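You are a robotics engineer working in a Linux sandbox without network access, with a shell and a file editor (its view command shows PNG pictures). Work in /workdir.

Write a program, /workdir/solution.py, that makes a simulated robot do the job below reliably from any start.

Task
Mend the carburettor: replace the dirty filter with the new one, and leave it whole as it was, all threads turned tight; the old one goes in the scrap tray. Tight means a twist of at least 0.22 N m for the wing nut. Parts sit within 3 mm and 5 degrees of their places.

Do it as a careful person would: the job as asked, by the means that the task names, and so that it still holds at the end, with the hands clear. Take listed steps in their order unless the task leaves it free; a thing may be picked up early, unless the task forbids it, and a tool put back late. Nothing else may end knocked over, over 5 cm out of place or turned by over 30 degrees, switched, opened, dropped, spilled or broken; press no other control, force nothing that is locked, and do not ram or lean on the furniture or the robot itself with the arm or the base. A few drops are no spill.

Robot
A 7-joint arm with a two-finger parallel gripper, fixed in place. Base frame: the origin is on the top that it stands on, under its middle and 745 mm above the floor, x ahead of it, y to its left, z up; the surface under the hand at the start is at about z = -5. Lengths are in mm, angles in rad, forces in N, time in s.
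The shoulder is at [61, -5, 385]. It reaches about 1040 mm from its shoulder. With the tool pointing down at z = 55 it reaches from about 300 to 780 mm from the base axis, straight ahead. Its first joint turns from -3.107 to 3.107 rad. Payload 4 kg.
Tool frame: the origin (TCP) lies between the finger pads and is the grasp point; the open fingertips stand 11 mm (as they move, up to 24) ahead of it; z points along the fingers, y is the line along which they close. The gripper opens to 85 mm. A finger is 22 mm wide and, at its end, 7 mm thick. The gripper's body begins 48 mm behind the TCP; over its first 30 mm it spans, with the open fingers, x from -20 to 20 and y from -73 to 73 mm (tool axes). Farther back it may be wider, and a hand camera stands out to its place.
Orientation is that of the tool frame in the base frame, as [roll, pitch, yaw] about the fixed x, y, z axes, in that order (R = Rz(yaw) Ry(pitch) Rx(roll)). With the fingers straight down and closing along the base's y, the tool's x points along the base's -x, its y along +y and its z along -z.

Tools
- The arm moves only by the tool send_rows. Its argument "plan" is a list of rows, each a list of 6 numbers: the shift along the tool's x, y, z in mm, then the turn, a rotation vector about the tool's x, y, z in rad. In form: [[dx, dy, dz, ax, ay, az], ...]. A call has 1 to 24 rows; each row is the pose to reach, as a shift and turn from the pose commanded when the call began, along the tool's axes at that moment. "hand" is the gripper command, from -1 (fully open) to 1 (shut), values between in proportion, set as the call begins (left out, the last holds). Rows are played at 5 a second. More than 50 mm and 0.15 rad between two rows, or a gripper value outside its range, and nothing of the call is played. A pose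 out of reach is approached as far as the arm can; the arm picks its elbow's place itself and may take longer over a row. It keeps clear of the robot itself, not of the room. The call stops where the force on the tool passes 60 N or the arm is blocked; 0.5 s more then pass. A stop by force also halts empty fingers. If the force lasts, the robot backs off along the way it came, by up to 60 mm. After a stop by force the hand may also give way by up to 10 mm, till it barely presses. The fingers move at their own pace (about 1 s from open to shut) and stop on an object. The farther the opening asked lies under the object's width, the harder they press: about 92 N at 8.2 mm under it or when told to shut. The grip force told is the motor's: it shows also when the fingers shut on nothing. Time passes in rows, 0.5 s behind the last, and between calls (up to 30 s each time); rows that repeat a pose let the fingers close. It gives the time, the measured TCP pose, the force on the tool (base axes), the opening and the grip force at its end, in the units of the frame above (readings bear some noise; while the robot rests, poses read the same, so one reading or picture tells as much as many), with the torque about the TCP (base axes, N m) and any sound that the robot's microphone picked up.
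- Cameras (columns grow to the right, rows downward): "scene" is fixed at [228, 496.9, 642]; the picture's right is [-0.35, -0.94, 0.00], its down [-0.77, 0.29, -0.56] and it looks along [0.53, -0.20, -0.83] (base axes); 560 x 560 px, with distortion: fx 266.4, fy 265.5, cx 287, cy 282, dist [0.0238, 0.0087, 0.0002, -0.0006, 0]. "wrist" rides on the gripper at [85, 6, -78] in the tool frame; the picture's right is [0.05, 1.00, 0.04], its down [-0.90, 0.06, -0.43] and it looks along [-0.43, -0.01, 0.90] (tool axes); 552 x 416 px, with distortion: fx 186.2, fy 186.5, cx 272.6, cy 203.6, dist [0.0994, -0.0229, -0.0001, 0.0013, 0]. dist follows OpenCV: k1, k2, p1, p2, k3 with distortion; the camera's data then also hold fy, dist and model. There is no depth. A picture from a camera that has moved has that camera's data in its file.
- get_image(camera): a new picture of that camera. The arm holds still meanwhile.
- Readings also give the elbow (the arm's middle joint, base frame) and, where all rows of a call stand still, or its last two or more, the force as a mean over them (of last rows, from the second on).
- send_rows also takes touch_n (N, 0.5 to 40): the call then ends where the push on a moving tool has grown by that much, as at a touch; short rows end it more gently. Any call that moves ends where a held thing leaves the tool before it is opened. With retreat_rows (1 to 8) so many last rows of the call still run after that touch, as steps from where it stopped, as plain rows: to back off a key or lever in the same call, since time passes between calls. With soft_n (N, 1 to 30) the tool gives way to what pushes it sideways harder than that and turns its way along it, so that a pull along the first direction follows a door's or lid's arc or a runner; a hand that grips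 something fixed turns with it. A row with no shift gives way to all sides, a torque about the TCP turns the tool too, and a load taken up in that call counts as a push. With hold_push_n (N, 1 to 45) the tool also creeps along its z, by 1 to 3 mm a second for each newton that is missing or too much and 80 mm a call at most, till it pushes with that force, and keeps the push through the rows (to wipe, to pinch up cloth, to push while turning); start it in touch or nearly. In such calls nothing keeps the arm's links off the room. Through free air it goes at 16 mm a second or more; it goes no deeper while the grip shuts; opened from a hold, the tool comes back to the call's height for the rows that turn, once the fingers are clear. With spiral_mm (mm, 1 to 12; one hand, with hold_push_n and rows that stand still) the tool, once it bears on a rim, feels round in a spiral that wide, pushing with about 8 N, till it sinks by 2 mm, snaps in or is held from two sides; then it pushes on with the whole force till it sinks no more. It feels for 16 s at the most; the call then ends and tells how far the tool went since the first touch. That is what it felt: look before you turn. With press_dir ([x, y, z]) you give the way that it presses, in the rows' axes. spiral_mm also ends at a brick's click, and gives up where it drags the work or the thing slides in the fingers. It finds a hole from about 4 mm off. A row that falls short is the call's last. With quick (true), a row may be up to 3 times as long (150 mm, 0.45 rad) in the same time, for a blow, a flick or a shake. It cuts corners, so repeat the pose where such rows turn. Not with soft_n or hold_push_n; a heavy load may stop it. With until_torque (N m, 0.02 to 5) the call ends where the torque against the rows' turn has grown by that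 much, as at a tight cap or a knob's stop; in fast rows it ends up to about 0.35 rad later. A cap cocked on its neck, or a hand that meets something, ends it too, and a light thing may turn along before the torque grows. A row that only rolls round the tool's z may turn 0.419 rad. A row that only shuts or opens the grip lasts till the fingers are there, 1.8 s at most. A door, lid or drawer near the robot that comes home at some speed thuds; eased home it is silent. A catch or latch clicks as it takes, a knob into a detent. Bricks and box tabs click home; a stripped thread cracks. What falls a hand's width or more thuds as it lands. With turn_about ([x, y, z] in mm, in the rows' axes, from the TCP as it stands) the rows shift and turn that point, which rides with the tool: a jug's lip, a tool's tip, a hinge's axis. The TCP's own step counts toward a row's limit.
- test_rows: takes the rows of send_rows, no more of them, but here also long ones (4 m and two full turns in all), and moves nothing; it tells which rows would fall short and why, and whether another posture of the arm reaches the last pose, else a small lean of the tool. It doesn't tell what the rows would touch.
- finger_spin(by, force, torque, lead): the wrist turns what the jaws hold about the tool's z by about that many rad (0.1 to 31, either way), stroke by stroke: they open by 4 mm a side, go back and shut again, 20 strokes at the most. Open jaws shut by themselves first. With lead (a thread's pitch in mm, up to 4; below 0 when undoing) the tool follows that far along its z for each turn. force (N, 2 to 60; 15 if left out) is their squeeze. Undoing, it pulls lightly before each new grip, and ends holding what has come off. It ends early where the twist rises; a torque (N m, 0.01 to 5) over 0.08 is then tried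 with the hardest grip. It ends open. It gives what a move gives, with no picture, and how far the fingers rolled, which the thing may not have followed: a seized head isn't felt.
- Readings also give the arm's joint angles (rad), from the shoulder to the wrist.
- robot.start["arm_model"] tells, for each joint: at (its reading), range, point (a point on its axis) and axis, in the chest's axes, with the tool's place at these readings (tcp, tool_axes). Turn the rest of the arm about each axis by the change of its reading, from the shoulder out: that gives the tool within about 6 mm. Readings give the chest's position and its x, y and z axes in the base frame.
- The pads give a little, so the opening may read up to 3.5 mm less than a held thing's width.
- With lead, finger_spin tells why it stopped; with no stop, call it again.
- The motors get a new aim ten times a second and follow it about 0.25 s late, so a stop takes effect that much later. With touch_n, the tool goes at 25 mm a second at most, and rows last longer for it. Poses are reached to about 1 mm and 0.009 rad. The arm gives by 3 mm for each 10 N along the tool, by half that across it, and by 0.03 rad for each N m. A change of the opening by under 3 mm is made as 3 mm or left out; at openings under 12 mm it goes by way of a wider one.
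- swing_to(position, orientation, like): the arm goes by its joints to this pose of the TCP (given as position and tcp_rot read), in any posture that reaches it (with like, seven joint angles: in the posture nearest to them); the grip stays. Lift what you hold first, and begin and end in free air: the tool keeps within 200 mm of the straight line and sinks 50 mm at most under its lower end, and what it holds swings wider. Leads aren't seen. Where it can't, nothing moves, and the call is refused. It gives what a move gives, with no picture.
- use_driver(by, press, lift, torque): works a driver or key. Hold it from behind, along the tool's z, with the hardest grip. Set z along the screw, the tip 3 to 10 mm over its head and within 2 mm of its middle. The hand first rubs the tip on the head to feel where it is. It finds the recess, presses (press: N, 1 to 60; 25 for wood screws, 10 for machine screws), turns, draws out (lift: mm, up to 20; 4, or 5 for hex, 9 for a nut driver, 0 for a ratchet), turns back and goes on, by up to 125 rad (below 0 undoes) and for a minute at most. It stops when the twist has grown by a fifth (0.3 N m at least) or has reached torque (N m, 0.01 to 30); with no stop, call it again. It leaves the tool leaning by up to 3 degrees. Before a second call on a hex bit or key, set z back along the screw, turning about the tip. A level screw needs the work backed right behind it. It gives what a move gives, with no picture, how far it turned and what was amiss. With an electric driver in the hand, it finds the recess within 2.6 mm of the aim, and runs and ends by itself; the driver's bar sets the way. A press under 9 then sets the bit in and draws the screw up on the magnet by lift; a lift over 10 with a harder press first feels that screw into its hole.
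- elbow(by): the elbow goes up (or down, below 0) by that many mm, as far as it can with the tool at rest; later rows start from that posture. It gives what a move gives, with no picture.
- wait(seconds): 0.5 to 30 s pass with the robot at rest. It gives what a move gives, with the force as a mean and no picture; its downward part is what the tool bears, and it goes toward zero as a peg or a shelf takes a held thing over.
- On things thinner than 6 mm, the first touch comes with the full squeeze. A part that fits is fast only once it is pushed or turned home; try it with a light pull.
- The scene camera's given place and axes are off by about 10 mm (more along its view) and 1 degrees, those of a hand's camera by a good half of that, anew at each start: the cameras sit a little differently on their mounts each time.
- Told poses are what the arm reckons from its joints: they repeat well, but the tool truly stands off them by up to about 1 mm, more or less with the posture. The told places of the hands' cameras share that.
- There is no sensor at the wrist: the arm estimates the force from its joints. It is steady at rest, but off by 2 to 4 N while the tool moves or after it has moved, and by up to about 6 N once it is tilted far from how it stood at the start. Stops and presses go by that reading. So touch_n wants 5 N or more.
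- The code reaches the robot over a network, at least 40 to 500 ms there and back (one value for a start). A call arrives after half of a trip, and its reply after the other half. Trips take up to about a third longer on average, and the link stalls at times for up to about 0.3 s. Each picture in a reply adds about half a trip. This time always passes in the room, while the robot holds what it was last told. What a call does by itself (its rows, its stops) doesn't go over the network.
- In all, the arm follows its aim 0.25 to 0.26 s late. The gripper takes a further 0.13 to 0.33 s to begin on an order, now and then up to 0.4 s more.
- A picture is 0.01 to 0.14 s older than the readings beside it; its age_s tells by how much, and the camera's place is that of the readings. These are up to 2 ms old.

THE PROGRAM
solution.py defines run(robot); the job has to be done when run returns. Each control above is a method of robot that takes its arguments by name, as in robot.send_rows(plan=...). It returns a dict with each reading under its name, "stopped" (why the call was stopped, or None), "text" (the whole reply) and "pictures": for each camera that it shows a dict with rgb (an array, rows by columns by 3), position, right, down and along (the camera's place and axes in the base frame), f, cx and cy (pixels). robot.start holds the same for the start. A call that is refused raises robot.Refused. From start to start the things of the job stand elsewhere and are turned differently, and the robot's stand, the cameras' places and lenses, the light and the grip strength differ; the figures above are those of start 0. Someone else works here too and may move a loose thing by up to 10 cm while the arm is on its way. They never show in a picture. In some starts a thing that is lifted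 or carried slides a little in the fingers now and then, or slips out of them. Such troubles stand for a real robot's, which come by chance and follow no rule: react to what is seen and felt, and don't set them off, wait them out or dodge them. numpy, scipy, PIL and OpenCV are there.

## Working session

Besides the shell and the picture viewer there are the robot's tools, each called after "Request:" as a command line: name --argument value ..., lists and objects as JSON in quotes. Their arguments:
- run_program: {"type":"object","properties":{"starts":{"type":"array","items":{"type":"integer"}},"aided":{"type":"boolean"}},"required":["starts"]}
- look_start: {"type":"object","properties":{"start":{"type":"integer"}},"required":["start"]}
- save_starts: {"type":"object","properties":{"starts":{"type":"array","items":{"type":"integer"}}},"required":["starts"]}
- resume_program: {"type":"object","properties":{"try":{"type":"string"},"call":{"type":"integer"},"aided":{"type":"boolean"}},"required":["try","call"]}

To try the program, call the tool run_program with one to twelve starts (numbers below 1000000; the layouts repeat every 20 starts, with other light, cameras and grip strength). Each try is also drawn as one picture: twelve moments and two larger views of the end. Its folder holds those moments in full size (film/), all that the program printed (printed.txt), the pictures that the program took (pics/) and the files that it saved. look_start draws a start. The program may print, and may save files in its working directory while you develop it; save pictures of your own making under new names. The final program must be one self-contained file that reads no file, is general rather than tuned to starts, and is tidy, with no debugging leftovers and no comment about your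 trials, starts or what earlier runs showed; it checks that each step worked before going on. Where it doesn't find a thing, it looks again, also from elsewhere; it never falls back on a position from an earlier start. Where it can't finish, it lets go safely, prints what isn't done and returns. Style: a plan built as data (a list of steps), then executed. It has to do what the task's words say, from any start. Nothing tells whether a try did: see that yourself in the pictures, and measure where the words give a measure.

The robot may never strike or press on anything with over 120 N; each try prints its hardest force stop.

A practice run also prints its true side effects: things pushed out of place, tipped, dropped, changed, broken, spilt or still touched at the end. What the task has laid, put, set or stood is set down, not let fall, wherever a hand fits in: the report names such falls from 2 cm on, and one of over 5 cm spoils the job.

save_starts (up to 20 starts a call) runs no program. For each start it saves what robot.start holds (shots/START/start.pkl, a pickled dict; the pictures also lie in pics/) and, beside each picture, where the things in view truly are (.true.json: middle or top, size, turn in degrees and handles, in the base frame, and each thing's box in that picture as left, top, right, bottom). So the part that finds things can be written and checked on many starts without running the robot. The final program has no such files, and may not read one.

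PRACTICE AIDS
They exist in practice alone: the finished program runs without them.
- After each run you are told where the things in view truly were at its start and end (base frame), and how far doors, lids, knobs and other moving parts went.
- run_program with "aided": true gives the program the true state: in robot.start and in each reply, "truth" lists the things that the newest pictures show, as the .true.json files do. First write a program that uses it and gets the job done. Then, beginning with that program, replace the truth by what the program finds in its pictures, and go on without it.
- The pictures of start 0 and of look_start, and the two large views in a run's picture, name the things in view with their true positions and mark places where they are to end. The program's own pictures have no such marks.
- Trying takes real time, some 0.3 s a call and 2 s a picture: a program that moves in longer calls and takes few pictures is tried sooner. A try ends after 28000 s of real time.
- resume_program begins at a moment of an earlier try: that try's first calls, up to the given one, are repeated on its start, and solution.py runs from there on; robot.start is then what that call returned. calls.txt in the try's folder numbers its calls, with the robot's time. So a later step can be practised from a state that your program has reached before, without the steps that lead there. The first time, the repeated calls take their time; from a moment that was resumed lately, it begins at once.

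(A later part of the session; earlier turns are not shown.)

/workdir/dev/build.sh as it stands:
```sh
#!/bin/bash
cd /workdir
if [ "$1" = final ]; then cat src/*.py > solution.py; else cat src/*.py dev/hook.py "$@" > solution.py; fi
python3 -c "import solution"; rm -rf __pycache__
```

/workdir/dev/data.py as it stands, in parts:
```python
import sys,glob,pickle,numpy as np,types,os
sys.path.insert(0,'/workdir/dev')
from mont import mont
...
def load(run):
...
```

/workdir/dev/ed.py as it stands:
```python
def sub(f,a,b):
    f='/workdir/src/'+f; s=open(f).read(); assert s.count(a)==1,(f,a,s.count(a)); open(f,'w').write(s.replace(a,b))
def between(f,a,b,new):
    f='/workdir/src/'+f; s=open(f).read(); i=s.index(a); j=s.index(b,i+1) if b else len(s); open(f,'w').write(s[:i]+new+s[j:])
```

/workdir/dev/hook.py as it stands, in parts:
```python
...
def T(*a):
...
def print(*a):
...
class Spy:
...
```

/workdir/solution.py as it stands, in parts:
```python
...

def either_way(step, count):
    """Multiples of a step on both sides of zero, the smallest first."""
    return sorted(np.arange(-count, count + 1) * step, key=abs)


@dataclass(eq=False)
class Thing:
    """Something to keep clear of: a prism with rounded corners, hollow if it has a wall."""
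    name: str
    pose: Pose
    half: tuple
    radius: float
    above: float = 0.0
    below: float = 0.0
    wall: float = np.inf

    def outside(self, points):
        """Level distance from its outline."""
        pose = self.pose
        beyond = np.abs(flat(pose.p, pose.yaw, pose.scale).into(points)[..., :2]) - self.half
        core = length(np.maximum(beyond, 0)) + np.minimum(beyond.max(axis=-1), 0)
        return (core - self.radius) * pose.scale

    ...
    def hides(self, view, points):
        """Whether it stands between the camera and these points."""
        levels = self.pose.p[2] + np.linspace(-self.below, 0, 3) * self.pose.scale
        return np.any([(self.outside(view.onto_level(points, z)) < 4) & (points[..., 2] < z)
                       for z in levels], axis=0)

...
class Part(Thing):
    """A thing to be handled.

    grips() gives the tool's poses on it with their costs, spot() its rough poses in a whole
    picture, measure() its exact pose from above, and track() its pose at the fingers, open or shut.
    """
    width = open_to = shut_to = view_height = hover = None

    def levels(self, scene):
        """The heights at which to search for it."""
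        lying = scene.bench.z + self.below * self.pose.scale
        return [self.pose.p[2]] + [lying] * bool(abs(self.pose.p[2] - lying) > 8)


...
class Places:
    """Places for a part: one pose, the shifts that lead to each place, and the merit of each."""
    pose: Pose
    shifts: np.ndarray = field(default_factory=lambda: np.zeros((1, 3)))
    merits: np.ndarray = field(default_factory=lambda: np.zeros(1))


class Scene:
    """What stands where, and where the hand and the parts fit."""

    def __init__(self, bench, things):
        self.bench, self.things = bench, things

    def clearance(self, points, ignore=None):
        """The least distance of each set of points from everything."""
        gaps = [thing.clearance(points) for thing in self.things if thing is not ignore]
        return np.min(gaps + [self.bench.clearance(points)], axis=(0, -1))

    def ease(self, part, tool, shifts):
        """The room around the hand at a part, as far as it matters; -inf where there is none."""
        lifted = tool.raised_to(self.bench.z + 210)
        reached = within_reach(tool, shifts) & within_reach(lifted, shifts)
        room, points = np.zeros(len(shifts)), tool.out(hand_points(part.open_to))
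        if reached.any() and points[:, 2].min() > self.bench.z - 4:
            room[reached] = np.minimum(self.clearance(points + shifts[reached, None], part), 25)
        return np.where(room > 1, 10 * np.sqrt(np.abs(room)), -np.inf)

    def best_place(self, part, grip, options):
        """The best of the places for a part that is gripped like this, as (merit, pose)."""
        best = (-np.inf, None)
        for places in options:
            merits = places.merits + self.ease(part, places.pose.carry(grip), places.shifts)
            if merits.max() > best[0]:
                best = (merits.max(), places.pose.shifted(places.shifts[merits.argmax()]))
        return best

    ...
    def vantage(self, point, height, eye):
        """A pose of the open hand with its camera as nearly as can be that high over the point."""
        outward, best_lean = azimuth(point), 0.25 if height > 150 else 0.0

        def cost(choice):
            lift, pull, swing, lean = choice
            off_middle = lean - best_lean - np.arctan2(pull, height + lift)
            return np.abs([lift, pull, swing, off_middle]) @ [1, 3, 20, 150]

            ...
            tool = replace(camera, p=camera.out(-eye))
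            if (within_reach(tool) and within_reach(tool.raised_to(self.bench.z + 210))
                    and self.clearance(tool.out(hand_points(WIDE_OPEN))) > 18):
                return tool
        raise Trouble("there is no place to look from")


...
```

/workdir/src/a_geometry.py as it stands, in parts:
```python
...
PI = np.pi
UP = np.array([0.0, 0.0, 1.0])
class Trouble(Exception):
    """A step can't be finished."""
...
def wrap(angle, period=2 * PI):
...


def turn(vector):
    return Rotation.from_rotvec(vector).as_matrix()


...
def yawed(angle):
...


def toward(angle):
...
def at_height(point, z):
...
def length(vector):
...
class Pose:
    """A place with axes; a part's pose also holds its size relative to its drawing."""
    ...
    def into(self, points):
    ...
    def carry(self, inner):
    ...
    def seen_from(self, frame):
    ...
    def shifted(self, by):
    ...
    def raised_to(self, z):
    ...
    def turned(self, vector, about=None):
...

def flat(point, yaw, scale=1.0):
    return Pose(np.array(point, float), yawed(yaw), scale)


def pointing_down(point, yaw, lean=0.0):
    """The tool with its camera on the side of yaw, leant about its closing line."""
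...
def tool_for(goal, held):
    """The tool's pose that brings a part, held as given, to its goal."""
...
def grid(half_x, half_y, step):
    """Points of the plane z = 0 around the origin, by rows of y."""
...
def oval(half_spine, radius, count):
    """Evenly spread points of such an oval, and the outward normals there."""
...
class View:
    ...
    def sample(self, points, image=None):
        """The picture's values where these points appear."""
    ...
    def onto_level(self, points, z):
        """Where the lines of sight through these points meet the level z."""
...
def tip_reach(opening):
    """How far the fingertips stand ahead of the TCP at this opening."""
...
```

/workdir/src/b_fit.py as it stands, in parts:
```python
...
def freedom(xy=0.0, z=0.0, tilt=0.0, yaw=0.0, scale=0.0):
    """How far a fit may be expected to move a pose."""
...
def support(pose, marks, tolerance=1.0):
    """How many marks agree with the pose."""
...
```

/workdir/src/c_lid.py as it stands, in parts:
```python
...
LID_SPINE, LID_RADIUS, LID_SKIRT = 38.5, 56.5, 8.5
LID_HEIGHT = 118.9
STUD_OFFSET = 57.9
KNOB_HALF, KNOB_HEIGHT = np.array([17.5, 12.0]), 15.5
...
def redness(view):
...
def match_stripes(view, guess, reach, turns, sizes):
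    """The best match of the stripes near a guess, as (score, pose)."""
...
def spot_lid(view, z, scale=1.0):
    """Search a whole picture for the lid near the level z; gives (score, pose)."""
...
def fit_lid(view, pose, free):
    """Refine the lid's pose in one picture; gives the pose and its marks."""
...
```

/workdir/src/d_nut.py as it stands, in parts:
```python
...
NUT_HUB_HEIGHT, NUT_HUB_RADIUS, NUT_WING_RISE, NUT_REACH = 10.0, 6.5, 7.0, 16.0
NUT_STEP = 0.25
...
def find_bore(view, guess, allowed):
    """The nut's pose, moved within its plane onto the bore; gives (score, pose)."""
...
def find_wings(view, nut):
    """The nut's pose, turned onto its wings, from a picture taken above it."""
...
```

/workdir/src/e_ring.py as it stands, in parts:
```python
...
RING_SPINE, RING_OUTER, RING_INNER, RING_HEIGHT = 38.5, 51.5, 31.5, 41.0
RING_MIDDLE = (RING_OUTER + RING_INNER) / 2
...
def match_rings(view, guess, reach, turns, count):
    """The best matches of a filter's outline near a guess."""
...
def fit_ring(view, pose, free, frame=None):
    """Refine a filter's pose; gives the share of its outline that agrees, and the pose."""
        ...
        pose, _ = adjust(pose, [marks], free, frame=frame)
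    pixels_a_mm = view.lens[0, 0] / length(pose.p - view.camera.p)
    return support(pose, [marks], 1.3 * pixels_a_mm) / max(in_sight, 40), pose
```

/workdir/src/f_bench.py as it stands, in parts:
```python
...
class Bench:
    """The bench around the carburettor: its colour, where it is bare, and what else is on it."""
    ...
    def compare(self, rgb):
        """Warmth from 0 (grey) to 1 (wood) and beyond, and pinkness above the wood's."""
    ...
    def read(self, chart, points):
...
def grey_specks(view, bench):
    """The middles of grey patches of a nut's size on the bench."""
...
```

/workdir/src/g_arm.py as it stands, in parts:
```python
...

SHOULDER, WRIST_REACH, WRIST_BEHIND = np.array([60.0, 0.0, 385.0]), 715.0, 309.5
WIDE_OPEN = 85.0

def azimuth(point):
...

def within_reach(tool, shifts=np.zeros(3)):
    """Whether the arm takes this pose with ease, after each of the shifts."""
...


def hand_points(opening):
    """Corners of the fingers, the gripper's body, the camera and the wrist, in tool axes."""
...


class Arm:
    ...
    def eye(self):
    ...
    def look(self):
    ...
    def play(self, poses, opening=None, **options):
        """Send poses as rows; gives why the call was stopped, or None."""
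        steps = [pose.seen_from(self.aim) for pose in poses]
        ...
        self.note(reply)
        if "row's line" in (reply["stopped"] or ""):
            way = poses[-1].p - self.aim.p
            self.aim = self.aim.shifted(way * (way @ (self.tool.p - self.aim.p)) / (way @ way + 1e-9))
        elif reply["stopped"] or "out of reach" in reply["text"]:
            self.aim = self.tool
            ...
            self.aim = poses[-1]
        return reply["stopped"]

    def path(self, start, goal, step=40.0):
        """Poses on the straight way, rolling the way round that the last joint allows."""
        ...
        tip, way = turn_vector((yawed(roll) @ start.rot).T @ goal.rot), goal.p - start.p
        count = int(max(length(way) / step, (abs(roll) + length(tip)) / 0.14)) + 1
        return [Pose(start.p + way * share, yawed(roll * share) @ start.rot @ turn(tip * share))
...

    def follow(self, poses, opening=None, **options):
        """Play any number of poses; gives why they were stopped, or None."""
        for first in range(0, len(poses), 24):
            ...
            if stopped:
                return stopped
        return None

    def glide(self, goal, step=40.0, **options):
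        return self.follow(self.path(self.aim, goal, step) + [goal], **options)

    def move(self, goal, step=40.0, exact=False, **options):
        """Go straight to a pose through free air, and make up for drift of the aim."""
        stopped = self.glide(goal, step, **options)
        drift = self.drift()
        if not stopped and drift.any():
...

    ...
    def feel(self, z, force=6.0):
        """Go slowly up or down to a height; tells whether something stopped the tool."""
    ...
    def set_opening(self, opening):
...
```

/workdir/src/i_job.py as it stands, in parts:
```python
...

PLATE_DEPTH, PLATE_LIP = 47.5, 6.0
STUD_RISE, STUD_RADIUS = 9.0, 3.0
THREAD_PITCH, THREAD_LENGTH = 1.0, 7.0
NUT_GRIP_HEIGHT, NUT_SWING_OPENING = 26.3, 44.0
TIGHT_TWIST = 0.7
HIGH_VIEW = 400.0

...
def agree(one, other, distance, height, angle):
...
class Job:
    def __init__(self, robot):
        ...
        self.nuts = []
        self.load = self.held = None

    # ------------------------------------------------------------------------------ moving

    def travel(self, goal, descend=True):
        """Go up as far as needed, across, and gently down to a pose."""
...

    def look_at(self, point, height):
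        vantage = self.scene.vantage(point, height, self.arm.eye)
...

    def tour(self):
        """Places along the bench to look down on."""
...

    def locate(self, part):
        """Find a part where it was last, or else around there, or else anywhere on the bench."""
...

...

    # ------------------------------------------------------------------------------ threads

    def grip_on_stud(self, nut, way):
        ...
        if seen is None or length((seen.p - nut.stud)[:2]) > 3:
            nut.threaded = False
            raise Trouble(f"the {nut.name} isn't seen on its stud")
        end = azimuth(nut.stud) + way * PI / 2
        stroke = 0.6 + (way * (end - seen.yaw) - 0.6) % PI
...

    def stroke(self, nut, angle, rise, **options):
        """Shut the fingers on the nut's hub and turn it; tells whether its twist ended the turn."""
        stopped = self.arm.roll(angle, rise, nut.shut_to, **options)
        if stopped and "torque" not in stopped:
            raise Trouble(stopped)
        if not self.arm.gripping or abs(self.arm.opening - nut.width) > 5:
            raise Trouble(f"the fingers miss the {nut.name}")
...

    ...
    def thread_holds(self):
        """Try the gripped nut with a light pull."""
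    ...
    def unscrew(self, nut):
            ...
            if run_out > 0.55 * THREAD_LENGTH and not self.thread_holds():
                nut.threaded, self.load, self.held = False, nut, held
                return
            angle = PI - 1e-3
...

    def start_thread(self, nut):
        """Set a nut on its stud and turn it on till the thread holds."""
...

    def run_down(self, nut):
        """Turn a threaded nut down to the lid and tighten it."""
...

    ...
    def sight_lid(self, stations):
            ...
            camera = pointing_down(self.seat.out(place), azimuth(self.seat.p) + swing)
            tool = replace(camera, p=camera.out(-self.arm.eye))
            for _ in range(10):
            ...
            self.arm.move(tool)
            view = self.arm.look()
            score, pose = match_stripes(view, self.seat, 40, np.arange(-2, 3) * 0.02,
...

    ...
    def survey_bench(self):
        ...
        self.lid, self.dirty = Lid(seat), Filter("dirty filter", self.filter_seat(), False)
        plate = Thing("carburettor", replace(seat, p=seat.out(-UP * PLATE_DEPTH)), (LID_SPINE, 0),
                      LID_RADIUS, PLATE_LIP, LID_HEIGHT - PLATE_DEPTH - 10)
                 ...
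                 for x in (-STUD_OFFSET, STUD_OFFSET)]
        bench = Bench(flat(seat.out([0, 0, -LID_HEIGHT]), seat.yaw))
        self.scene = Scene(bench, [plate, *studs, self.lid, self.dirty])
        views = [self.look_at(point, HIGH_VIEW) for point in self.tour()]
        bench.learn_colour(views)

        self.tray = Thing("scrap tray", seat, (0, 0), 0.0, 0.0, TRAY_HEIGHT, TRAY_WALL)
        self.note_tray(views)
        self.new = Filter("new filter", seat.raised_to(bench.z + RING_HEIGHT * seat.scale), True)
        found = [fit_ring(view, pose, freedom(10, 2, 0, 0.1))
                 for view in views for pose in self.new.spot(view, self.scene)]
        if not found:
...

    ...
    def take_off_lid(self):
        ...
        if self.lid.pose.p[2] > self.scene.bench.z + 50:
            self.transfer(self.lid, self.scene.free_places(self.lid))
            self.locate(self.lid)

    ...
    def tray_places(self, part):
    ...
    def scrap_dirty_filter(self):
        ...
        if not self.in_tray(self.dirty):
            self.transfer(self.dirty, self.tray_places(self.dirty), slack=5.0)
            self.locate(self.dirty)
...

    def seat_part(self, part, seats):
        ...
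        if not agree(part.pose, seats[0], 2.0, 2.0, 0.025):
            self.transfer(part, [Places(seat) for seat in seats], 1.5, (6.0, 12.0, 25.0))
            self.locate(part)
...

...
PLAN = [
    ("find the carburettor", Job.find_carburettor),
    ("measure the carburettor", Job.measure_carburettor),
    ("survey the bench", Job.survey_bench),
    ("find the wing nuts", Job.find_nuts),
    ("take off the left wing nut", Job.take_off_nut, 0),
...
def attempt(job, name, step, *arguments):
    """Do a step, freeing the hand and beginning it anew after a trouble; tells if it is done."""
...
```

```bash
cd /workdir && cp -r src /tmp/src_014 && cat > src/h_parts.py <<'E'
# ---------------------------------------------------------------------------------- things

LEANS = (0.0, 0.15, 0.3, 0.45, 0.6)
ALONG_PADS = np.array([10, 0, 5, 0, 0.1, 0, 0])
ON_ITS_SIDE = turn([PI / 2, 0, 0])


@dataclass(eq=False)
class Thing:
    """Something to keep clear of: a prism with rounded corners, hollow if it has a wall."""
    name: str
    pose: Pose
    half: tuple
    radius: float
    above: float = 0.0
    below: float = 0.0
    wall: float = np.inf

    def outside(self, points):
        """Level distance from its outline."""
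        pose = self.pose
        beyond = np.abs(flat(pose.p, pose.yaw, pose.scale).into(points)[..., :2]) - self.half
        core = length(np.maximum(beyond, 0)) + np.minimum(beyond.max(axis=-1), 0)
        return (core - self.radius) * pose.scale

    def span(self):
        """Its lowest and its highest level."""
        slant = np.sin(self.pose.tilt) * (self.half[0] + self.radius)
        extent = np.cos(self.pose.tilt) * np.array([-self.below, self.above]) + [-slant, slant]
        return self.pose.p[2] + extent * self.pose.scale

    def clearance(self, points):
        gap, z, (low, high) = self.outside(points), points[..., 2], self.span()
        return np.max([gap, -gap - self.wall * self.pose.scale, z - high, low - z], axis=0)

    def hides(self, view, points):
        """Whether it stands between the camera and these points."""
        return np.any([(self.outside(view.onto_level(points, z)) < 4) & (points[..., 2] < z + 6)
                       for z in np.linspace(*self.span(), 3)], axis=0)

    def foot(self):
        return oval(self.half[0], self.radius, 20)[0] - UP * self.below


@dataclass(frozen=True)
class Grip:
    """The tool's pose in a part's axes; a rough grip will do to shift a part, not to fit it."""
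    tool: Pose
    cost: float
    width: float
    open_to: float
    shut_to: float = 0.0
    rough: bool = False


class Part(Thing):
    """A thing to be handled.

    grips() gives the ways to hold it, spot() its rough poses in a whole picture, measure() its
    exact pose from above, and track() its pose at the fingers, be they open or shut on it.
    """
    view_height = hover = None
    astray = False

    def stance(self):
        """Its pose at rest on a floor at the origin."""
        return Pose(UP * self.below * self.pose.scale, scale=self.pose.scale)


class Lid(Part):
    view_height, hover = 170.0, 16.0

    def __init__(self, pose):
        super().__init__("lid", pose, (LID_SPINE, 0), LID_RADIUS, 0.0, LID_SKIRT)

    def clearance(self, points):
        knob = Thing("knob", self.pose, KNOB_HALF, 0.0, KNOB_HEIGHT)
        return np.minimum(super().clearance(points), knob.clearance(points))

    def grips(self):
        for quarter, lean in product(range(4), LEANS):
            lengthwise = quarter % 2 == 0
            width = 2 * KNOB_HALF[int(lengthwise)] * self.pose.scale
            yield Grip(pads_on(UP * 10.5, 8.0, quarter * PI / 2, lean, width),
                       40 * lean + 12 * lengthwise, width, width + 19)

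    def spot(self, view, scene):
        for height in (LID_SKIRT, LID_HEIGHT / 2, LID_HEIGHT):
            score, pose = spot_lid(view, scene.bench.z + height, self.pose.scale)
            if score > 0.4:
                yield pose

    def measure(self, view, guess, free=freedom(10, 10, 0.1, 0.1), frame=None):
        axes = guess.rot.T[:2] if frame is None else frame.rot.T[1:2]
        for tip, axis in product(either_way(0.125, 6), axes):
            score, pose = match_stripes(view, guess.turned(axis * tip), 15,
                                        either_way(0.02, 3), (0.94, 0.97, 1.0, 1.03, 1.06))
            if score > 0.33:
                pose, marks = fit_lid(view, pose, free)
                if support(pose, [marks]) > max(20, 0.88 * len(marks.points)):
                    return pose
        return None

    def track(self, view, guess, held):
        """Where glare hides the stripes of a held lid, its knob has to be where it was."""
        pose = self.measure(view, guess, frame=view.tool)
        if pose is None and held:
            knob = guess.out(grid(*(KNOB_HALF - 4), 2) + UP * KNOB_HEIGHT)
            return guess if np.mean(view.sample(knob, redness(view)) > 15) > 0.9 else None
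        return pose


class Filter(Part):
    view_height, hover = 180.0, 14.0

    def __init__(self, name, pose, new):
        super().__init__(name, pose, (RING_SPINE, 0), RING_OUTER, 2.0, RING_HEIGHT,
                         RING_OUTER - RING_INNER)
        self.new = new

    def grips(self):
        width = self.wall * self.pose.scale
        for side, slant, way, lean in product((1, -1), either_way(0.5, 2), (1, -1), LEANS):
            outward = side * PI / 2 - side * slant
            wall = toward(outward) * RING_MIDDLE + [np.sign(slant) * RING_SPINE, 0, 0]
            yield Grip(pointing_down(wall * self.pose.scale, outward + way * PI / 2, lean),
                       40 * lean + 25 * abs(slant), width, width + 14, width - 7, bool(slant))

    def has_colour(self, view, pose, bench):
        colours = view.sample(pose.out(oval(RING_SPINE, RING_MIDDLE, 60)[0]))
        bright = colours[:, 0] > bench.colour[0] * 1.05
        return np.mean((bench.compare(colours)[0] > 1.2) & (bright == self.new)) > 0.55

    def spot(self, view, scene):
        for height in (RING_HEIGHT, (RING_HEIGHT + LID_HEIGHT) / 2, LID_HEIGHT):
            z = scene.bench.z + height * self.pose.scale
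            below = flat(at_height(view.camera.p, z), 0.0, self.pose.scale)
            if view.camera.p[2] - z > 120:
                found = match_rings(view, below, 0.9 * (view.camera.p[2] - z),
                                    np.arange(30) * PI / 30, 5)
                yield from [p for p in found if self.has_colour(view, p, scene.bench)][:1]

    def best_fit(self, view, guesses, free, frame=None):
        fits, enough = [], 0.64 if self.new else 0.52
        for guess in guesses:
            fits.append(fit_ring(view, guess, free, frame))
            if fits[-1][0] > enough + 0.1:
                break
        share, pose = max(fits, key=lambda f: f[0])
        return pose if share > enough else None

    def measure(self, view, guess):
        guesses = (guess.turned(guess.rot @ [roll, pitch, 0])
                   for roll, pitch in product(either_way(0.2, 2), repeat=2))
        pose = self.best_fit(view, guesses, freedom(10, 10, 0.1, 0.1))
        if pose and pose.tilt < 0.08:
            _, pose = fit_ring(view, flat(pose.p, pose.yaw, pose.scale), freedom(10, 10, 0, 0.1))
        return pose

    def track(self, view, guess, held):
        if not held:
            return self.best_fit(view, [guess], freedom(10, 0, 0, 0.01))
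        tool = view.tool
        guesses = (guess.turned(tool.rot[:, 1] * pitch, tool.out([0, 0, 15]))
                   .shifted(tool.rot @ [slide, 0, sag])
                   for pitch, slide, sag in product(either_way(0.15, 5), either_way(9, 2), (0, 8)))
        return self.best_fit(view, guesses, ALONG_PADS, tool)


class Nut(Part):
    view_height, hover = 125.0, 12.0

    def __init__(self, name, pose):
        super().__init__(name, pose, (0, 0), NUT_REACH, NUT_WING_RISE, NUT_HUB_HEIGHT)
        self.stud, self.threaded = pose.p, True

    @property
    def lying(self):
        return self.pose.tilt > PI / 4

    def stance(self):
        if self.lying:
            return Pose(UP * NUT_HUB_RADIUS * self.pose.scale, ON_ITS_SIDE, self.pose.scale)
        return super().stance()

    def grips(self):
        """Across its hub, or from wing tip to wing tip if it lies; or roughly, any way round."""
        hub, span = 2 * self.pose.scale * np.array([NUT_HUB_RADIUS, NUT_REACH])
        rest = self.stance()
        if self.lying:
            tips = at_height(rest.out(UP * NUT_TIP_RISE), 2.2)
            for yaw, lean in product((0.0, PI), (-0.62, -0.5, 0.95, 1.07)):
                yield Grip(pads_on(tips, 1.5, yaw, lean, span).seen_from(rest), 0.0,
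                           span, span + 12, span - 5)
        else:
            for yaw in (0.0, PI):
                yield Grip(pointing_down(UP * NUT_GRIP_HEIGHT, yaw).seen_from(rest), 0.0, hub, 30.0)
        for yaw, lean in product(np.arange(12) * PI / 6, (0.0, 0.3, -0.3, 0.55, 0.75)):
            skew = abs(np.sin(yaw))
            yield Grip(pads_on(UP * 6.5, 5.0, yaw, lean, hub).seen_from(rest),
                       3 + 20 * abs(lean) + 15 * skew, (hub + span) / 2,
                       30.0 + 12 * max(skew, self.lying), 8.0, True)

    def spot(self, view, scene):
        places = grey_specks(view, scene.bench)
        for place in sorted(places, key=lambda p: length((p - self.pose.p)[:2]))[:3]:
            yield flat(at_height(place, scene.bench.z + self.below * self.pose.scale), 0.0, self.pose.scale)

    def measure(self, view, guess):
        bore, pose = find_bore(view, guess, view.shows)
        wings, pose = find_wings(view, pose)
        return pose if bore > 0.12 and wings > 0.12 else None

    def track(self, view, guess, held):
        """It counts as unmoved where the picture can't tell."""
        if abs(guess.rot[:, 2] @ view.tool.rot[:, 2]) < 0.95:
            return guess
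        if held:
            return guess.shifted(view.tool.rot[:, 0] * nut_slide(view, guess))
        bore, pose = find_bore(view, guess, view.shows)
        return pose if bore > 0.25 else guess


# ---------------------------------------------------------------------------------- the scene

HERE = np.zeros((1, 3))


@dataclass
class Places:
    """Places for a part: one pose, the shifts that lead to each place, and the merit of each."""
    pose: Pose
    shifts: np.ndarray = field(default_factory=HERE.copy)
    merits: np.ndarray = 0.0


class Scene:
    """What stands where, and where the hand and the parts fit."""

    def __init__(self, bench, plate, things):
        self.bench, self.plate, self.things = bench, plate, [plate, *things]

    def clearance(self, points, ignore=None):
        """The least distance of each set of points from everything."""
        gaps = [thing.clearance(points) for thing in self.things if thing is not ignore]
        return np.min(gaps + [self.bench.clearance(points)], axis=(0, -1))

    def ease(self, part, grip, pose, shifts=HERE):
        """The room around the hand at a part, as far as it matters; -inf where there is none."""
        tool = pose.carry(grip.tool)
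        reached, room = within_reach(tool, shifts), np.zeros(len(shifts))
        forearm = np.array([[0, -back, 0.8 * back - 60] for back in (80, 160)])
        points = np.r_[tool.out(hand_points(grip.open_to)),
                       wrist_place(tool) + forearm @ self.bench.frame.rot.T]
        beyond_fingers = length(points - tool.p) > 60
        if reached.any() and points[beyond_fingers, 2].min() > self.bench.z + 14:
            room[reached] = np.minimum(self.clearance(points + shifts[reached, None], part), 25)
        return np.where(room > 1, 10 * np.sqrt(np.abs(room)), -np.inf)

    def best_place(self, part, grip, options):
        """The best of the places for a part that is gripped like this, as (merit, pose)."""
        best = (-np.inf, None)
        for places in options:
            merits = places.merits + self.ease(part, grip, places.pose, places.shifts)
            if merits.max() > best[0]:
                best = (merits.max(), places.pose.shifted(places.shifts[merits.argmax()]))
        return best

    def handling(self, part, grips, options):
        """The best of the grips and the best of the places to bring a part to, or None twice."""
        best = (-np.inf, None, None)
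        for grip in grips:
            at_start = self.ease(part, grip, part.pose)[0] - grip.cost
            if np.isfinite(at_start):
                merit, goal = self.best_place(part, grip, options)
                if at_start + merit > best[0]:
                    best = (at_start + merit, grip, goal)
        return best[1:]

    def free_places(self, part, stance, next_grips=()):
        """Places on the bare bench for a part to wait, if need be for one of these grips."""
        bench, options = self.bench, []
        shifts = grid(360, 240, 12).reshape(-1, 3) @ bench.frame.rot.T
        far = np.maximum(length((bench.frame.p + shifts - SHOULDER)[:, :2]) - 620, 0)
        for yaw in bench.frame.yaw + np.arange(16) * PI / 8:
            pose = flat(bench.frame.p, yaw).carry(stance)
            feet = pose.out(np.r_[part.foot(), part.foot()[::2] / 2]) + shifts[:, None]
            margins = np.min([thing.outside(feet) for thing in self.things if thing is not part]
                             + [bench.read(bench.room, feet)], axis=(0, -1))
            merits = (10 * np.sqrt(np.clip(margins, 0, 60)) - 0.03 * length(shifts) - 0.1 * far
                      + 0.2 * np.minimum(bench.read(bench.edge, pose.p + shifts), 130))
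            merits[margins < 3] = -np.inf
            if next_grips:
                merits += np.max([self.ease(part, g, pose, shifts) - g.cost for g in next_grips], 0)
            chosen = np.argsort(-merits)[:min(np.isfinite(merits).sum(), 400)]
            if len(chosen):
                options.append(Places(pose, shifts[chosen], merits[chosen]))
        return options

    def way_out(self, part, points):
        """The least level shift that brings these points out from under the carburettor."""
        under = points[points[:, 2] < self.plate.span()[0]]
        for distance in range(0, 80, 4):
            shifts = np.array([toward(angle) * distance for angle in np.arange(16) * PI / 8])
            out = (self.plate.outside(under + shifts[:, None]) > 6).all(axis=1)
            if out.any():
                return shifts[out][self.clearance(points + shifts[out, None], part).argmax()]
        raise Trouble(f"the {part.name} is caught under the carburettor")

E
sed -n '/    def vantage/,$p' /tmp/src_014/h_parts.py >> src/h_parts.py
python3 - <<'E'
import sys; sys.path.insert(0,'/workdir/dev')
from ed import *
H='h_parts.py'; J='i_job.py'; G='g_arm.py'
sub(H,'''            if (within_reach(tool) and within_reach(tool.raised_to(self.bench.z + 210))
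                    and self.clearance(tool.out(hand_points(WIDE_OPEN))) > 18):
''','''            if within_reach(tool) and self.clearance(tool.out(hand_points(WIDE_OPEN))) > 18:
''')
sub('a_geometry.py','''def turn(vector):''','''def either_way(step, count):
    """Multiples of a step on both sides of zero, the smallest first."""
    return sorted(np.arange(-count, count + 1) * step, key=abs)


def turn(vector):''')
between(G,'def within_reach','def hand_points','''def wrist_place(tool):
    return tool.out([0, 0, -WRIST_BEHIND])


def within_reach(tool, shifts=0.0):
    """Whether the arm takes this pose with ease, after each of the shifts."""
    wrist = wrist_place(tool) + shifts
    stretch, roll = length(wrist - SHOULDER), wrap(tool.yaw - azimuth(wrist))
    return (stretch < WRIST_REACH - 6) & (stretch > 300) & (np.abs(roll) < 2.3)


def drawn_in(tool):
    """The pose, moved toward the robot as far as the arm's reach asks for."""
    wrist = wrist_place(tool)
    reach = np.sqrt(WRIST_REACH ** 2 - (wrist - SHOULDER)[2] ** 2)
    return tool.shifted(-toward(azimuth(wrist)) * max(length((wrist - SHOULDER)[:2]) - reach, 0))


def pads_on(point, depth, yaw, lean, opening):
    """The tool with its pads on a point, and their lowest corner that much below it."""
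    way = np.copysign(1, lean)
    aside = min(PAD_HALF, depth / np.tan(2 * abs(lean) + 1e-6))
    corner = pointing_down(point - UP * depth - toward(yaw) * way * aside, yaw, lean)
    return replace(corner, p=corner.out([way * PAD_HALF, 0, -tip_reach(opening)]))


''')
sub(G,'715.0, 309.5\nWIDE_OPEN = 85.0','721.0, 309.5\nWIDE_OPEN, PAD_HALF = 85.0, 11.0')
between(G,'''        count = int(max(length(way)''','    def follow','''        count = int(max(length(way) / step, (abs(roll) + length(tip)) / 0.14,
                        (length(way) + WRIST_BEHIND * abs(roll) * max(start.tilt, goal.tilt)) / 45,
                        (length(way) + WRIST_BEHIND * length(tip)) / 45)) + 1
        return [drawn_in(Pose(start.p + way * share,
                              yawed(roll * share) @ start.rot @ turn(tip * share)))
                for share in np.arange(1, count + 1) / count]

''')
sub(G,'''        if "row's line" in (reply["stopped"] or ""):''','''        stopped = reply["stopped"] or ("out of reach" if "out of reach" in reply["text"] else "")
        if "row's line" in stopped:''')
sub(G,'''        elif reply["stopped"] or "out of reach" in reply["text"]:''','''        elif stopped or "hold_push_n" in options:''')
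sub(G,'''        return reply["stopped"]

''','''        return stopped

''')
sub(G,'gives why the call was stopped, or None.','gives why the call was stopped, if it was.')
sub(G,'gives why they were stopped, or None.','gives why they were stopped, if they were.')
sub(G,'''                return stopped
        return None''','''                return stopped
        return ""''')
sub(G,'''        stopped = self.glide(goal, step, **options)
        drift''','''        goal = drawn_in(goal)
        stopped = self.glide(goal, step, **options)
        drift''')
sub(G,'''        return self.follow(self.path(self.aim, goal, step) + [goal], **options)''','''        poses = self.path(self.aim, goal, step)
        return self.follow(poses + poses[-1:], **options)''')
sub('e_ring.py','''    pixels_a_mm = view.lens[0, 0] / length(pose.p - view.camera.p)
    return support(pose, [marks], 1.3 * pixels_a_mm) / max(in_sight, 40), pose
''','''    eye = pose.into(view.camera.p)
    agreeing = support(pose, [marks], 1.3 * view.lens[0, 0] / length(eye))
    return agreeing / max(in_sight, 40) * (eye[2] > 0.3 * length(eye)), pose
''')
open('/workdir/src/d_nut.py','a').write('''def nut_slide(view, nut):
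    """How far a gripped nut is clearly seen to have slid along the pads."""
    slides, image = np.arange(-9, 9.1, NUT_STEP), np.log(view.rgb + 10)
    middles = nut.p + slides[:, None, None] * view.tool.rot[:, 0]

    def steps(radius, angles):
        rays = np.array([toward(side * a) for a in angles for side in (1, -1)]) @ view.tool.rot.T
        inner, outer = (view.sample(middles + rays * (radius + r) * nut.scale, image)
                        for r in (-0.8, 0.8))
        return np.tanh((outer - inner) / 0.4)

    bore = np.sort(steps(3.1, np.linspace(0.9, PI, 8)).mean(axis=-1))[:, :10].mean(axis=1)
    rim = np.sort(np.abs(steps(5.6, np.linspace(2.1, 2.6, 4))).mean(axis=-1))[:, :6].mean(axis=1)
    scores = (bore + rim) * (np.minimum(bore, rim) > 0.3)
    slide = 0.8 * (slides[scores.argmax()] - 0.5)
    return slide if scores.max() > 1.0 and abs(slide) > 1.5 else 0.0


''')

between(J,'    def travel(self','    def look_at(','''    def travel(self, goal, descend=True, margin=16.0):
        """Go up as far as needed, across, and gently down to a pose."""
        arm = self.arm
        points = hand_points(arm.opening)
        if self.load:
            points = np.r_[points, self.held.out(self.load.foot())]
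        rooms = {}
        for z in np.arange(goal.p[2], max(goal.p[2], CRUISE_CEILING) + 1, 10):
            way = arm.path(arm.aim.raised_to(max(z, arm.aim.p[2])), goal.raised_to(z), 12.0)
            rooms[z] = self.scene.clearance(np.vstack([p.out(points) for p in way]), self.load)
            if rooms[z] > margin:
                break
        z = max(rooms, key=lambda level: rooms[level] - 0.05 * level)
        if z > arm.aim.p[2] + 1:
            arm.move(arm.aim.raised_to(z), 20.0)
        arm.move(goal.raised_to(z), 20.0 if self.load else 35.0, exact=True)
        if descend and z > goal.p[2]:
            arm.move(goal, 5.0, touch_n=12.0)

''')
sub(J,'HIGH_VIEW = 400.0','HIGH_VIEW, CRUISE_CEILING = 400.0, 340.0')
between(J,'    def locate(self','    # ------------------------------------------------------------------------------ threads','''    def sightings(self, part):
        """Pictures from above likely places of a part, each with a guess of its pose."""
        last, tried = part.pose, []
        views = (self.look_at(point, height) for point, height in
                 [(at_height(last.p, self.scene.bench.z), HIGH_VIEW - 80)]
                 + [(point, HIGH_VIEW) for point in self.tour()])
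        if not part.astray:
            yield self.look_at(last.p, part.view_height), last
        for view in views:
            for guess in list(part.spot(view, self.scene)):
                if all(length(guess.p - place) > 12 for place in tried):
                    tried.append(guess.p)
                    part.pose = guess
                    yield self.look_at(guess.p, part.view_height), guess
                    part.pose = last

    def locate(self, part):
        """Find a part where it was last, or else around there, or else anywhere on the bench."""
        yaw = part.pose.yaw
        for view, guess in self.sightings(part):
            pose = part.measure(view, guess)
            if pose:
                reverse = abs(wrap(pose.yaw - yaw)) > PI / 2 and pose.tilt < PI / 4
                part.pose, part.astray = pose.turned(pose.rot[:, 2] * PI * reverse), False
                return
        raise Trouble(f"the {part.name} is nowhere to be seen")

    def choose(self, part, options, exact):
        """The grip and the place for a part that was just located.

        If no grip will do both here and there, the part is first shifted to a handier place.
        """
        scene = self.scene
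        grips = [grip for grip in part.grips() if not (exact and grip.rough)]
        grip, goal = scene.handling(part, grips, options)
        if grip is None:
            wanted = [g for g in grips if scene.best_place(part, g, options)[1]]
            grip, goal = scene.handling(part, part.grips(),
                                        scene.free_places(part, part.stance(), wanted))
            if grip and wanted:
                self.transfer(part, grip, goal)
                self.locate(part)
            grips = [grip for grip in part.grips() if not (exact and grip.rough)]
            grip, goal = scene.handling(part, grips, options)
        if grip is None:
            raise Trouble(f"the hand has no room or reach for the {part.name}")
        return grip, goal

    def pick_up(self, part, grip):
        """Grip a part that was just located, and lift it."""
        arm, scene = self.arm, self.scene
        if part.pose.tilt < 0.03:
            part.pose = flat(part.pose.p, part.pose.yaw, part.pose.scale)
        tool = part.pose.carry(grip.tool)
        hand = tool.out(hand_points(grip.open_to))
        aside = scene.way_out(part, hand)
        upward = UP - tool.rot[:, 1] * tool.rot[2, 1]
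        arm.set_opening(grip.open_to)
        self.travel(tool.shifted(aside + upward * (20 if aside.any() else 45)))
        self.expect_in_place(part)
        if arm.glide(tool, 2.5, touch_n=8.0) and length(arm.tool.p - tool.p) > 2.5:
            arm.glide(tool.shifted(aside + upward * 20), 5.0)
            raise Trouble(f"the fingers meet something at the {part.name}")
        self.expect_in_place(part)
        arm.set_opening(grip.shut_to)
        if not arm.gripping or abs(arm.opening - grip.width) > (13 if grip.rough else 5):
            arm.set_opening(grip.open_to)
            arm.glide(tool.shifted(aside + upward * 20), 5.0)
            raise Trouble(f"the fingers miss the {part.name}")
        centred = part.pose.seen_from(tool)
        self.load, self.grip = part, grip
        self.held = centred.shifted((part.pose.seen_from(arm.tool).p - centred.p) * [1, 0, 1])
        aside = scene.way_out(part, np.r_[hand, part.pose.out(part.foot())])
        if aside.any():
            arm.move(tool.shifted(UP * 4))
            arm.move(tool.shifted(UP * 4 + aside), 4.0, touch_n=15.0)
        if arm.feel(tool.p[2] + part.hover + 6, 30.0):
            raise Trouble(f"the {part.name} doesn't come up")
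        self.sense_load()

    def expect_in_place(self, part):
        seen = part.track(self.arm.look(), part.pose, False)
        if seen is None or not agree(seen, part.pose, 3.5, 5.0, 0.07):
            raise Trouble(f"the {part.name} is no longer where it was")

    def sense_load(self):
        """See how the load sits in the fingers now."""
        arm, part = self.arm, self.load
        seen = part.track(arm.look(), arm.tool.carry(self.held), True) if arm.gripping else None
        if seen is None:
            raise Trouble(f"the {part.name} isn't seen in the fingers")
        before, part.pose, self.held = self.held, seen, seen.seen_from(arm.tool)
        if not agree(before, self.held, 12.0, 10.0, 0.15):
            raise Trouble(f"the {part.name} has slid far in the fingers")

    def bring_over(self, goal):
        """Hold the load just above its goal."""
        above = goal.shifted(UP * self.load.hover)
        self.travel(tool_for(above, self.held), descend=False)
        self.sense_load()
        self.arm.move(tool_for(above, self.held).raised_to(self.arm.aim.p[2]), 10.0)
        for _ in range(4):
            self.arm.move(tool_for(above, self.held), 5.0, exact=True, touch_n=10.0)
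            self.sense_load()
            if agree(self.load.pose, above, 1.0, 3.0, 0.02):
                break

    def lower(self, goal, snug):
        """Lower the load till it bears, which must be at its goal's height.

        On the rim of a snug seat, it feels around for the way in.
        """
        arm, z = self.arm, tool_for(goal, self.held).p[2]
        slack = 2.5 if snug else 9.0
        arm.feel(z - 8)
        if snug and arm.tool.p[2] > z + slack:
            arm.play([arm.aim] * 2, hold_push_n=12.0, spiral_mm=4.0)
        if arm.tool.p[2] > z + slack + 1:
            raise Trouble(f"the {self.load.name} bears on something too soon")

    def release(self):
        arm, part = self.arm, self.load
        part.pose = arm.tool.carry(self.held)
        arm.set_opening(self.grip.open_to)
        self.load = None
        arm.move(arm.aim.shifted(UP * 45), 10.0)

    def put_down(self, goal, snug=False):
        self.bring_over(goal)
        self.lower(goal, snug)
        self.release()

    def transfer(self, part, grip, goal, snug=False):
        self.pick_up(part, grip)
        self.put_down(goal, snug)

    def parking_place(self, grip):
        """Where on the bare bench to set down the load, held with this grip."""
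        part = self.load
        part.pose = self.arm.tool.carry(self.held)
        _, goal = self.scene.best_place(part, grip, self.scene.free_places(part, part.stance()))
        if goal is None:
            raise Trouble(f"there is no room for the {part.name}")
        return goal

    def park_load(self):
        """Set the load down level, however it sits in the fingers."""
        self.put_down(self.parking_place(replace(self.grip, tool=ORIGIN.seen_from(self.held))))

    def park_by_touch(self):
        """Set down a load that can't be seen, and let the bench level it."""
        tool = self.parking_place(self.grip).carry(self.grip.tool)
        self.travel(tool.shifted(UP * 70), margin=70.0)
        for force in (6.0, 18.0):
            self.arm.feel(tool.p[2] - 6, force)
        self.release()

    def park_on_the_spot(self):
        self.arm.feel(self.scene.bench.z + 15)
        self.release()

    def let_go(self):
        """Free the hand without letting anything fall, and raise it."""
        arm = self.arm
        if self.load:
            self.load.astray = True
        for way in (self.park_load, self.park_by_touch, self.park_on_the_spot):
            if self.load and arm.gripping:
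                with suppress(Trouble):
                    way()
        if self.load:
            self.load.pose, self.load = arm.tool.carry(self.held), None
        if arm.squeeze > 6:
            arm.set_opening(min(arm.opening + 14, WIDE_OPEN))
        arm.glide(arm.aim.raised_to(max(arm.aim.p[2], 200.0)), 5.0, touch_n=20.0)

''')
sub(J,'self.load = self.held = None\n\n    # ---','self.load = self.grip = self.held = None\n\n    # ---')
sub('a_geometry.py','def flat(point','ORIGIN = Pose(np.zeros(3))\n\n\ndef flat(point')
sub(J,'angle, rise, nut.shut_to, **options','angle, rise, 0.0, **options')
sub(J,'abs(self.arm.opening - nut.width) > 5','abs(self.arm.opening - 2 * NUT_HUB_RADIUS) > 5')
sub(J,'''                nut.threaded, self.load, self.held = False, nut, held
''','''                nut.threaded = False
                self.load, self.grip, self.held = nut, next(nut.grips()), held
''')
between(J,'    def start_thread','    def run_down','''    def stand_up(self, nut):
        """Find a loose nut, and stand it on its foot if it lies on its side."""
        self.locate(nut)
        if nut.lying:
            upright = self.scene.free_places(nut, Part.stance(nut))
            self.transfer(nut, *self.choose(nut, upright, True))
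            self.locate(nut)
        if nut.lying:
            raise Trouble(f"the {nut.name} lies on its side")

    def start_thread(self, nut):
        """Set a nut on its stud and turn it on till the thread holds."""
        arm = self.arm
        self.stand_up(nut)
        on_tip = flat(nut.stud + UP * THREAD_LENGTH, azimuth(nut.stud) + PI / 2, nut.pose.scale)
        self.pick_up(nut, self.choose(nut, [Places(on_tip)], True)[0])
        if self.held.rot[0, 0] < 0:
            self.held = self.held.turned(UP * PI)
        for nudge in either_way(1.5, 1):
            goal = on_tip.shifted(on_tip.rot[:, 0] * nudge)
            self.bring_over(goal)
            self.lower(goal, False)
            arm.glide(arm.aim.shifted(-UP * 1.2))
            stopped = arm.roll(-PI - 0.6, -0.6 * THREAD_PITCH, pace=0.14, about=nut.stud)
            if not stopped and self.thread_holds():
                nut.threaded, self.load = True, None
                nut.pose = on_tip.shifted(-UP * 0.6 * THREAD_PITCH)
                arm.set_opening(NUT_SWING_OPENING)
                arm.move(arm.aim.shifted(UP * 35), 10.0)
                return
        raise Trouble(f"the {nut.name} doesn't take the thread")

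''')
between(J,'''            tool = replace(camera, p=camera.out(-self.arm.eye))''','''            view = self.arm.look()''','''            self.arm.move(replace(camera, p=camera.out(-self.arm.eye)))
''')
between(J,'''        plate = Thing("carburettor"''','''        views = [self.look_at''','''        bench = Bench(flat(seat.out([0, 0, -LID_HEIGHT]), seat.yaw))
        base = replace(seat, p=bench.frame.p)
        plate = Thing("plate", replace(seat, p=seat.out(-UP * PLATE_DEPTH)), (LID_SPINE, 0),
                      LID_RADIUS, PLATE_LIP, PLATE_THICKNESS)
        fixed = [Thing("foot", base, FOOT_HALF, 0.0, FOOT_HEIGHT),
                 Thing("body", base, BODY_HALF, 0.0, LID_HEIGHT - PLATE_DEPTH)]
        fixed += [Thing("stud", replace(seat, p=seat.out([x, 0, 0])), (0, 0), STUD_RADIUS,
                        STUD_RISE, PLATE_DEPTH) for x in (-STUD_OFFSET, STUD_OFFSET)]
        self.scene = Scene(bench, plate, [*fixed, self.lid, self.dirty])
''')
sub(J,'PLATE_DEPTH, PLATE_LIP = 47.5, 6.0','FOOT_HALF, FOOT_HEIGHT, BODY_HALF = (66.0, 47.0), 10.0, (50.0, 40.0)\nPLATE_DEPTH, PLATE_LIP, PLATE_THICKNESS = 47.5, 6.0, 8.0')
sub(J,'''            self.transfer(self.lid, self.scene.free_places(self.lid))
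''','''            places = self.scene.free_places(self.lid, self.lid.stance())
            self.transfer(self.lid, *self.choose(self.lid, places, False))
''')
sub(J,'self.transfer(self.dirty, self.tray_places(self.dirty), slack=5.0)','self.transfer(self.dirty, *self.choose(self.dirty, self.tray_places(self.dirty), False))')
sub(J,'self.transfer(part, [Places(seat) for seat in seats], 1.5, (6.0, 12.0, 25.0))','self.transfer(part, *self.choose(part, [Places(s) for s in seats], True), snug=True)')
E
cat > dev/resume.py <<'E'


# ---- dev resume
def restore(robot,path):
    global SPY
    SPY=Spy(robot)
    import types; m=types.ModuleType('S'); m.__dict__.update(globals()); sys.modules['S']=m
    old=pickle.load(open('/workdir/runs/'+path,'rb'))
    if 'wrist' not in robot.start.get('pictures',{}):
        SPY.start=dict(robot.start,pictures=robot.get_image(camera='wrist')['pictures'])
    if 'position' not in SPY.start: SPY.start=dict(robot.wait(seconds=0.5),pictures=SPY.start['pictures'])
    SPY.last=SPY.start
    job=Job(SPY); SPY.arm=job.arm; job.arm.mount=old.arm.mount; job.arm.asked=job.arm.opening-1
    for k in ('seat','lid','tray','dirty','new','nuts','scene'): setattr(job,k,getattr(old,k))
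    for p in [job.lid,job.dirty,job.new,*job.nuts]:
        for k in ('hover','view_height'): p.__dict__.pop(k,None)
    if not hasattr(job.scene,'plate'):
        sc=job.scene; sc.plate=sc.things[0]; sc.plate.below=PLATE_THICKNESS; base=replace(job.seat,p=sc.bench.frame.p)
        sc.things+=[Thing("foot", base, FOOT_HALF, 0.0, FOOT_HEIGHT),Thing("body", base, BODY_HALF, 0.0, LID_HEIGHT - PLATE_DEPTH)]
    return job
def go_on(job,first,last=99):
    for e in PLAN[first:last]:
        if not attempt(job,*e): print('FAILED',e[0]); return
    print('done')
def guarded(f):
    def run(robot):
        try: f(robot)
        except Exception: T(traceback.format_exc()); raise
    return run
def true_nut(near):
    return min([t for t in SPY.truth if t['name']=='wing nut'],key=lambda t:length((np.array(t['centre'])-near)[:2]))
E
cat > dev/x1.py <<'E'
@guarded
def run(robot):
    job=restore(robot,'014_start0/job_183.pkl'); nut=job.nuts[1]; B=job.scene.bench
    p=np.array([306,385,B.z+6.5])
    for k,(yaw,place) in enumerate([(None,None),(0.3,[-60,125]),(2.0,[120,-110]),(4.0,[-250,20]),(5.0,[-100,-130])]):
        if place:
            nut.pose=flat(at_height(p,p[2]-6.5),np.radians(t['yaw'])).carry(Pose(UP*6.5,ON_ITS_SIDE))
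            goal=flat(B.frame.out([*place,4*(k==3)]),yaw).carry(nut.stance())
            grip,goal=job.scene.handling(nut,[g for g in nut.grips() if g.rough],[Places(goal),Places(goal.turned(UP*PI))])
            job.transfer(nut,grip,goal); p=goal.p
        job.look_at(p,320); t=true_nut(p); p=at_height(t['centre'],p[2])
        job.look_at(p,125); T('TRUE',true_nut(p))
        if k==0: job.look_at(p+[0,0,0],105)
E
dev/build.sh dev/resume.py dev/x1.py; grep -n "^ *18[0-3]" runs/014_start0/calls.txt | cut -c1-120
```

```text
180:180 403.3 s send_rows
181:181 404.8 s send_rows
182:182 406.6 s send_rows
183:183 406.7 s get_image
```

Request:
resume_program --try "014_start0" --call 182 --aided true

```text
start 0: the program crashed; ended at 420 s after 12 calls; force stops 0; side effects: none; picture: runs/015_start0/film.png
truly, at the start (base frame, mm): new filter middle [766.0, 82.0, 16.0], turned -100.0 degrees; air cleaner lid middle [580.0, 251.0, 116.0], turned 130.0 degrees; wing nut middle [617.0, 207.0, 122.0], turned 25.0 degrees; wing nut middle [542.0, 295.0, 122.0], turned 130.0 degrees; dirty filter middle [580.0, 251.0, 88.0], turned 130.0 degrees; scrap tray top [431.0, 445.0, -1.0], turned 113.0 degrees; carburettor leaflet middle [285.0, 111.0, 127.0], turned 128.0 degrees; scrap tray middle [431.0, 445.0, 10.0], turned 113.0 degrees
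truly, at the end (base frame, mm): new filter middle [766.0, 82.0, 16.0], turned -100.0 degrees; air cleaner lid middle [580.0, 251.0, 116.0], turned 130.0 degrees; wing nut middle [306.0, 385.0, 1.0], turned 109.0 degrees; wing nut middle [636.0, 94.0, 3.0], turned -75.0 degrees; dirty filter middle [580.0, 251.0, 88.0], turned 130.0 degrees; scrap tray top [431.0, 445.0, -1.0], turned 113.0 degrees; scrap tray middle [431.0, 445.0, 10.0], turned 113.0 degrees; carburettor leaflet middle [285.0, 111.0, 127.0], turned 128.0 degrees
truly, parts that move: blue kit box inner wall turns from 90 (shut) to 0 (open) degrees: -0 at the start, -0 to -0 on the way, -0 at the end; blue kit box wall top turns from 90 (shut) to 0 (open) degrees: -0 at the start, -0 to -0 on the way, -0 at the end; blue kit box left front ear turns from 90 (shut) to 0 (open) degrees: -0 at the start, -0 to -0 on the way, -0 at the end; blue kit box front wall turns from 90 (shut) to 0 (open) degrees: -0 at the start, -0 to -0 on the way, -0 at the end
Traceback (most recent call last):
  File "solution.py", line 1795, in run
    try: f(robot)
         ~^^^^^^^
  File "solution.py", line 1808, in run
    grip,goal=job.scene.handling(nut,[g for g in nut.grips() if g.rough],[Places(goal),Places(goal.turned(UP*PI))])
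                                                 ~~~~~~~~~^^
  File "solution.py", line 976, in grips
    tips = at_height(rest.out(UP * NUT_TIP_RISE), 2.2)
                                   ^^^^^^^^^^^^
NameError: name 'NUT_TIP_RISE' is not defined. Did you mean: 'NUT_WING_RISE'?
```

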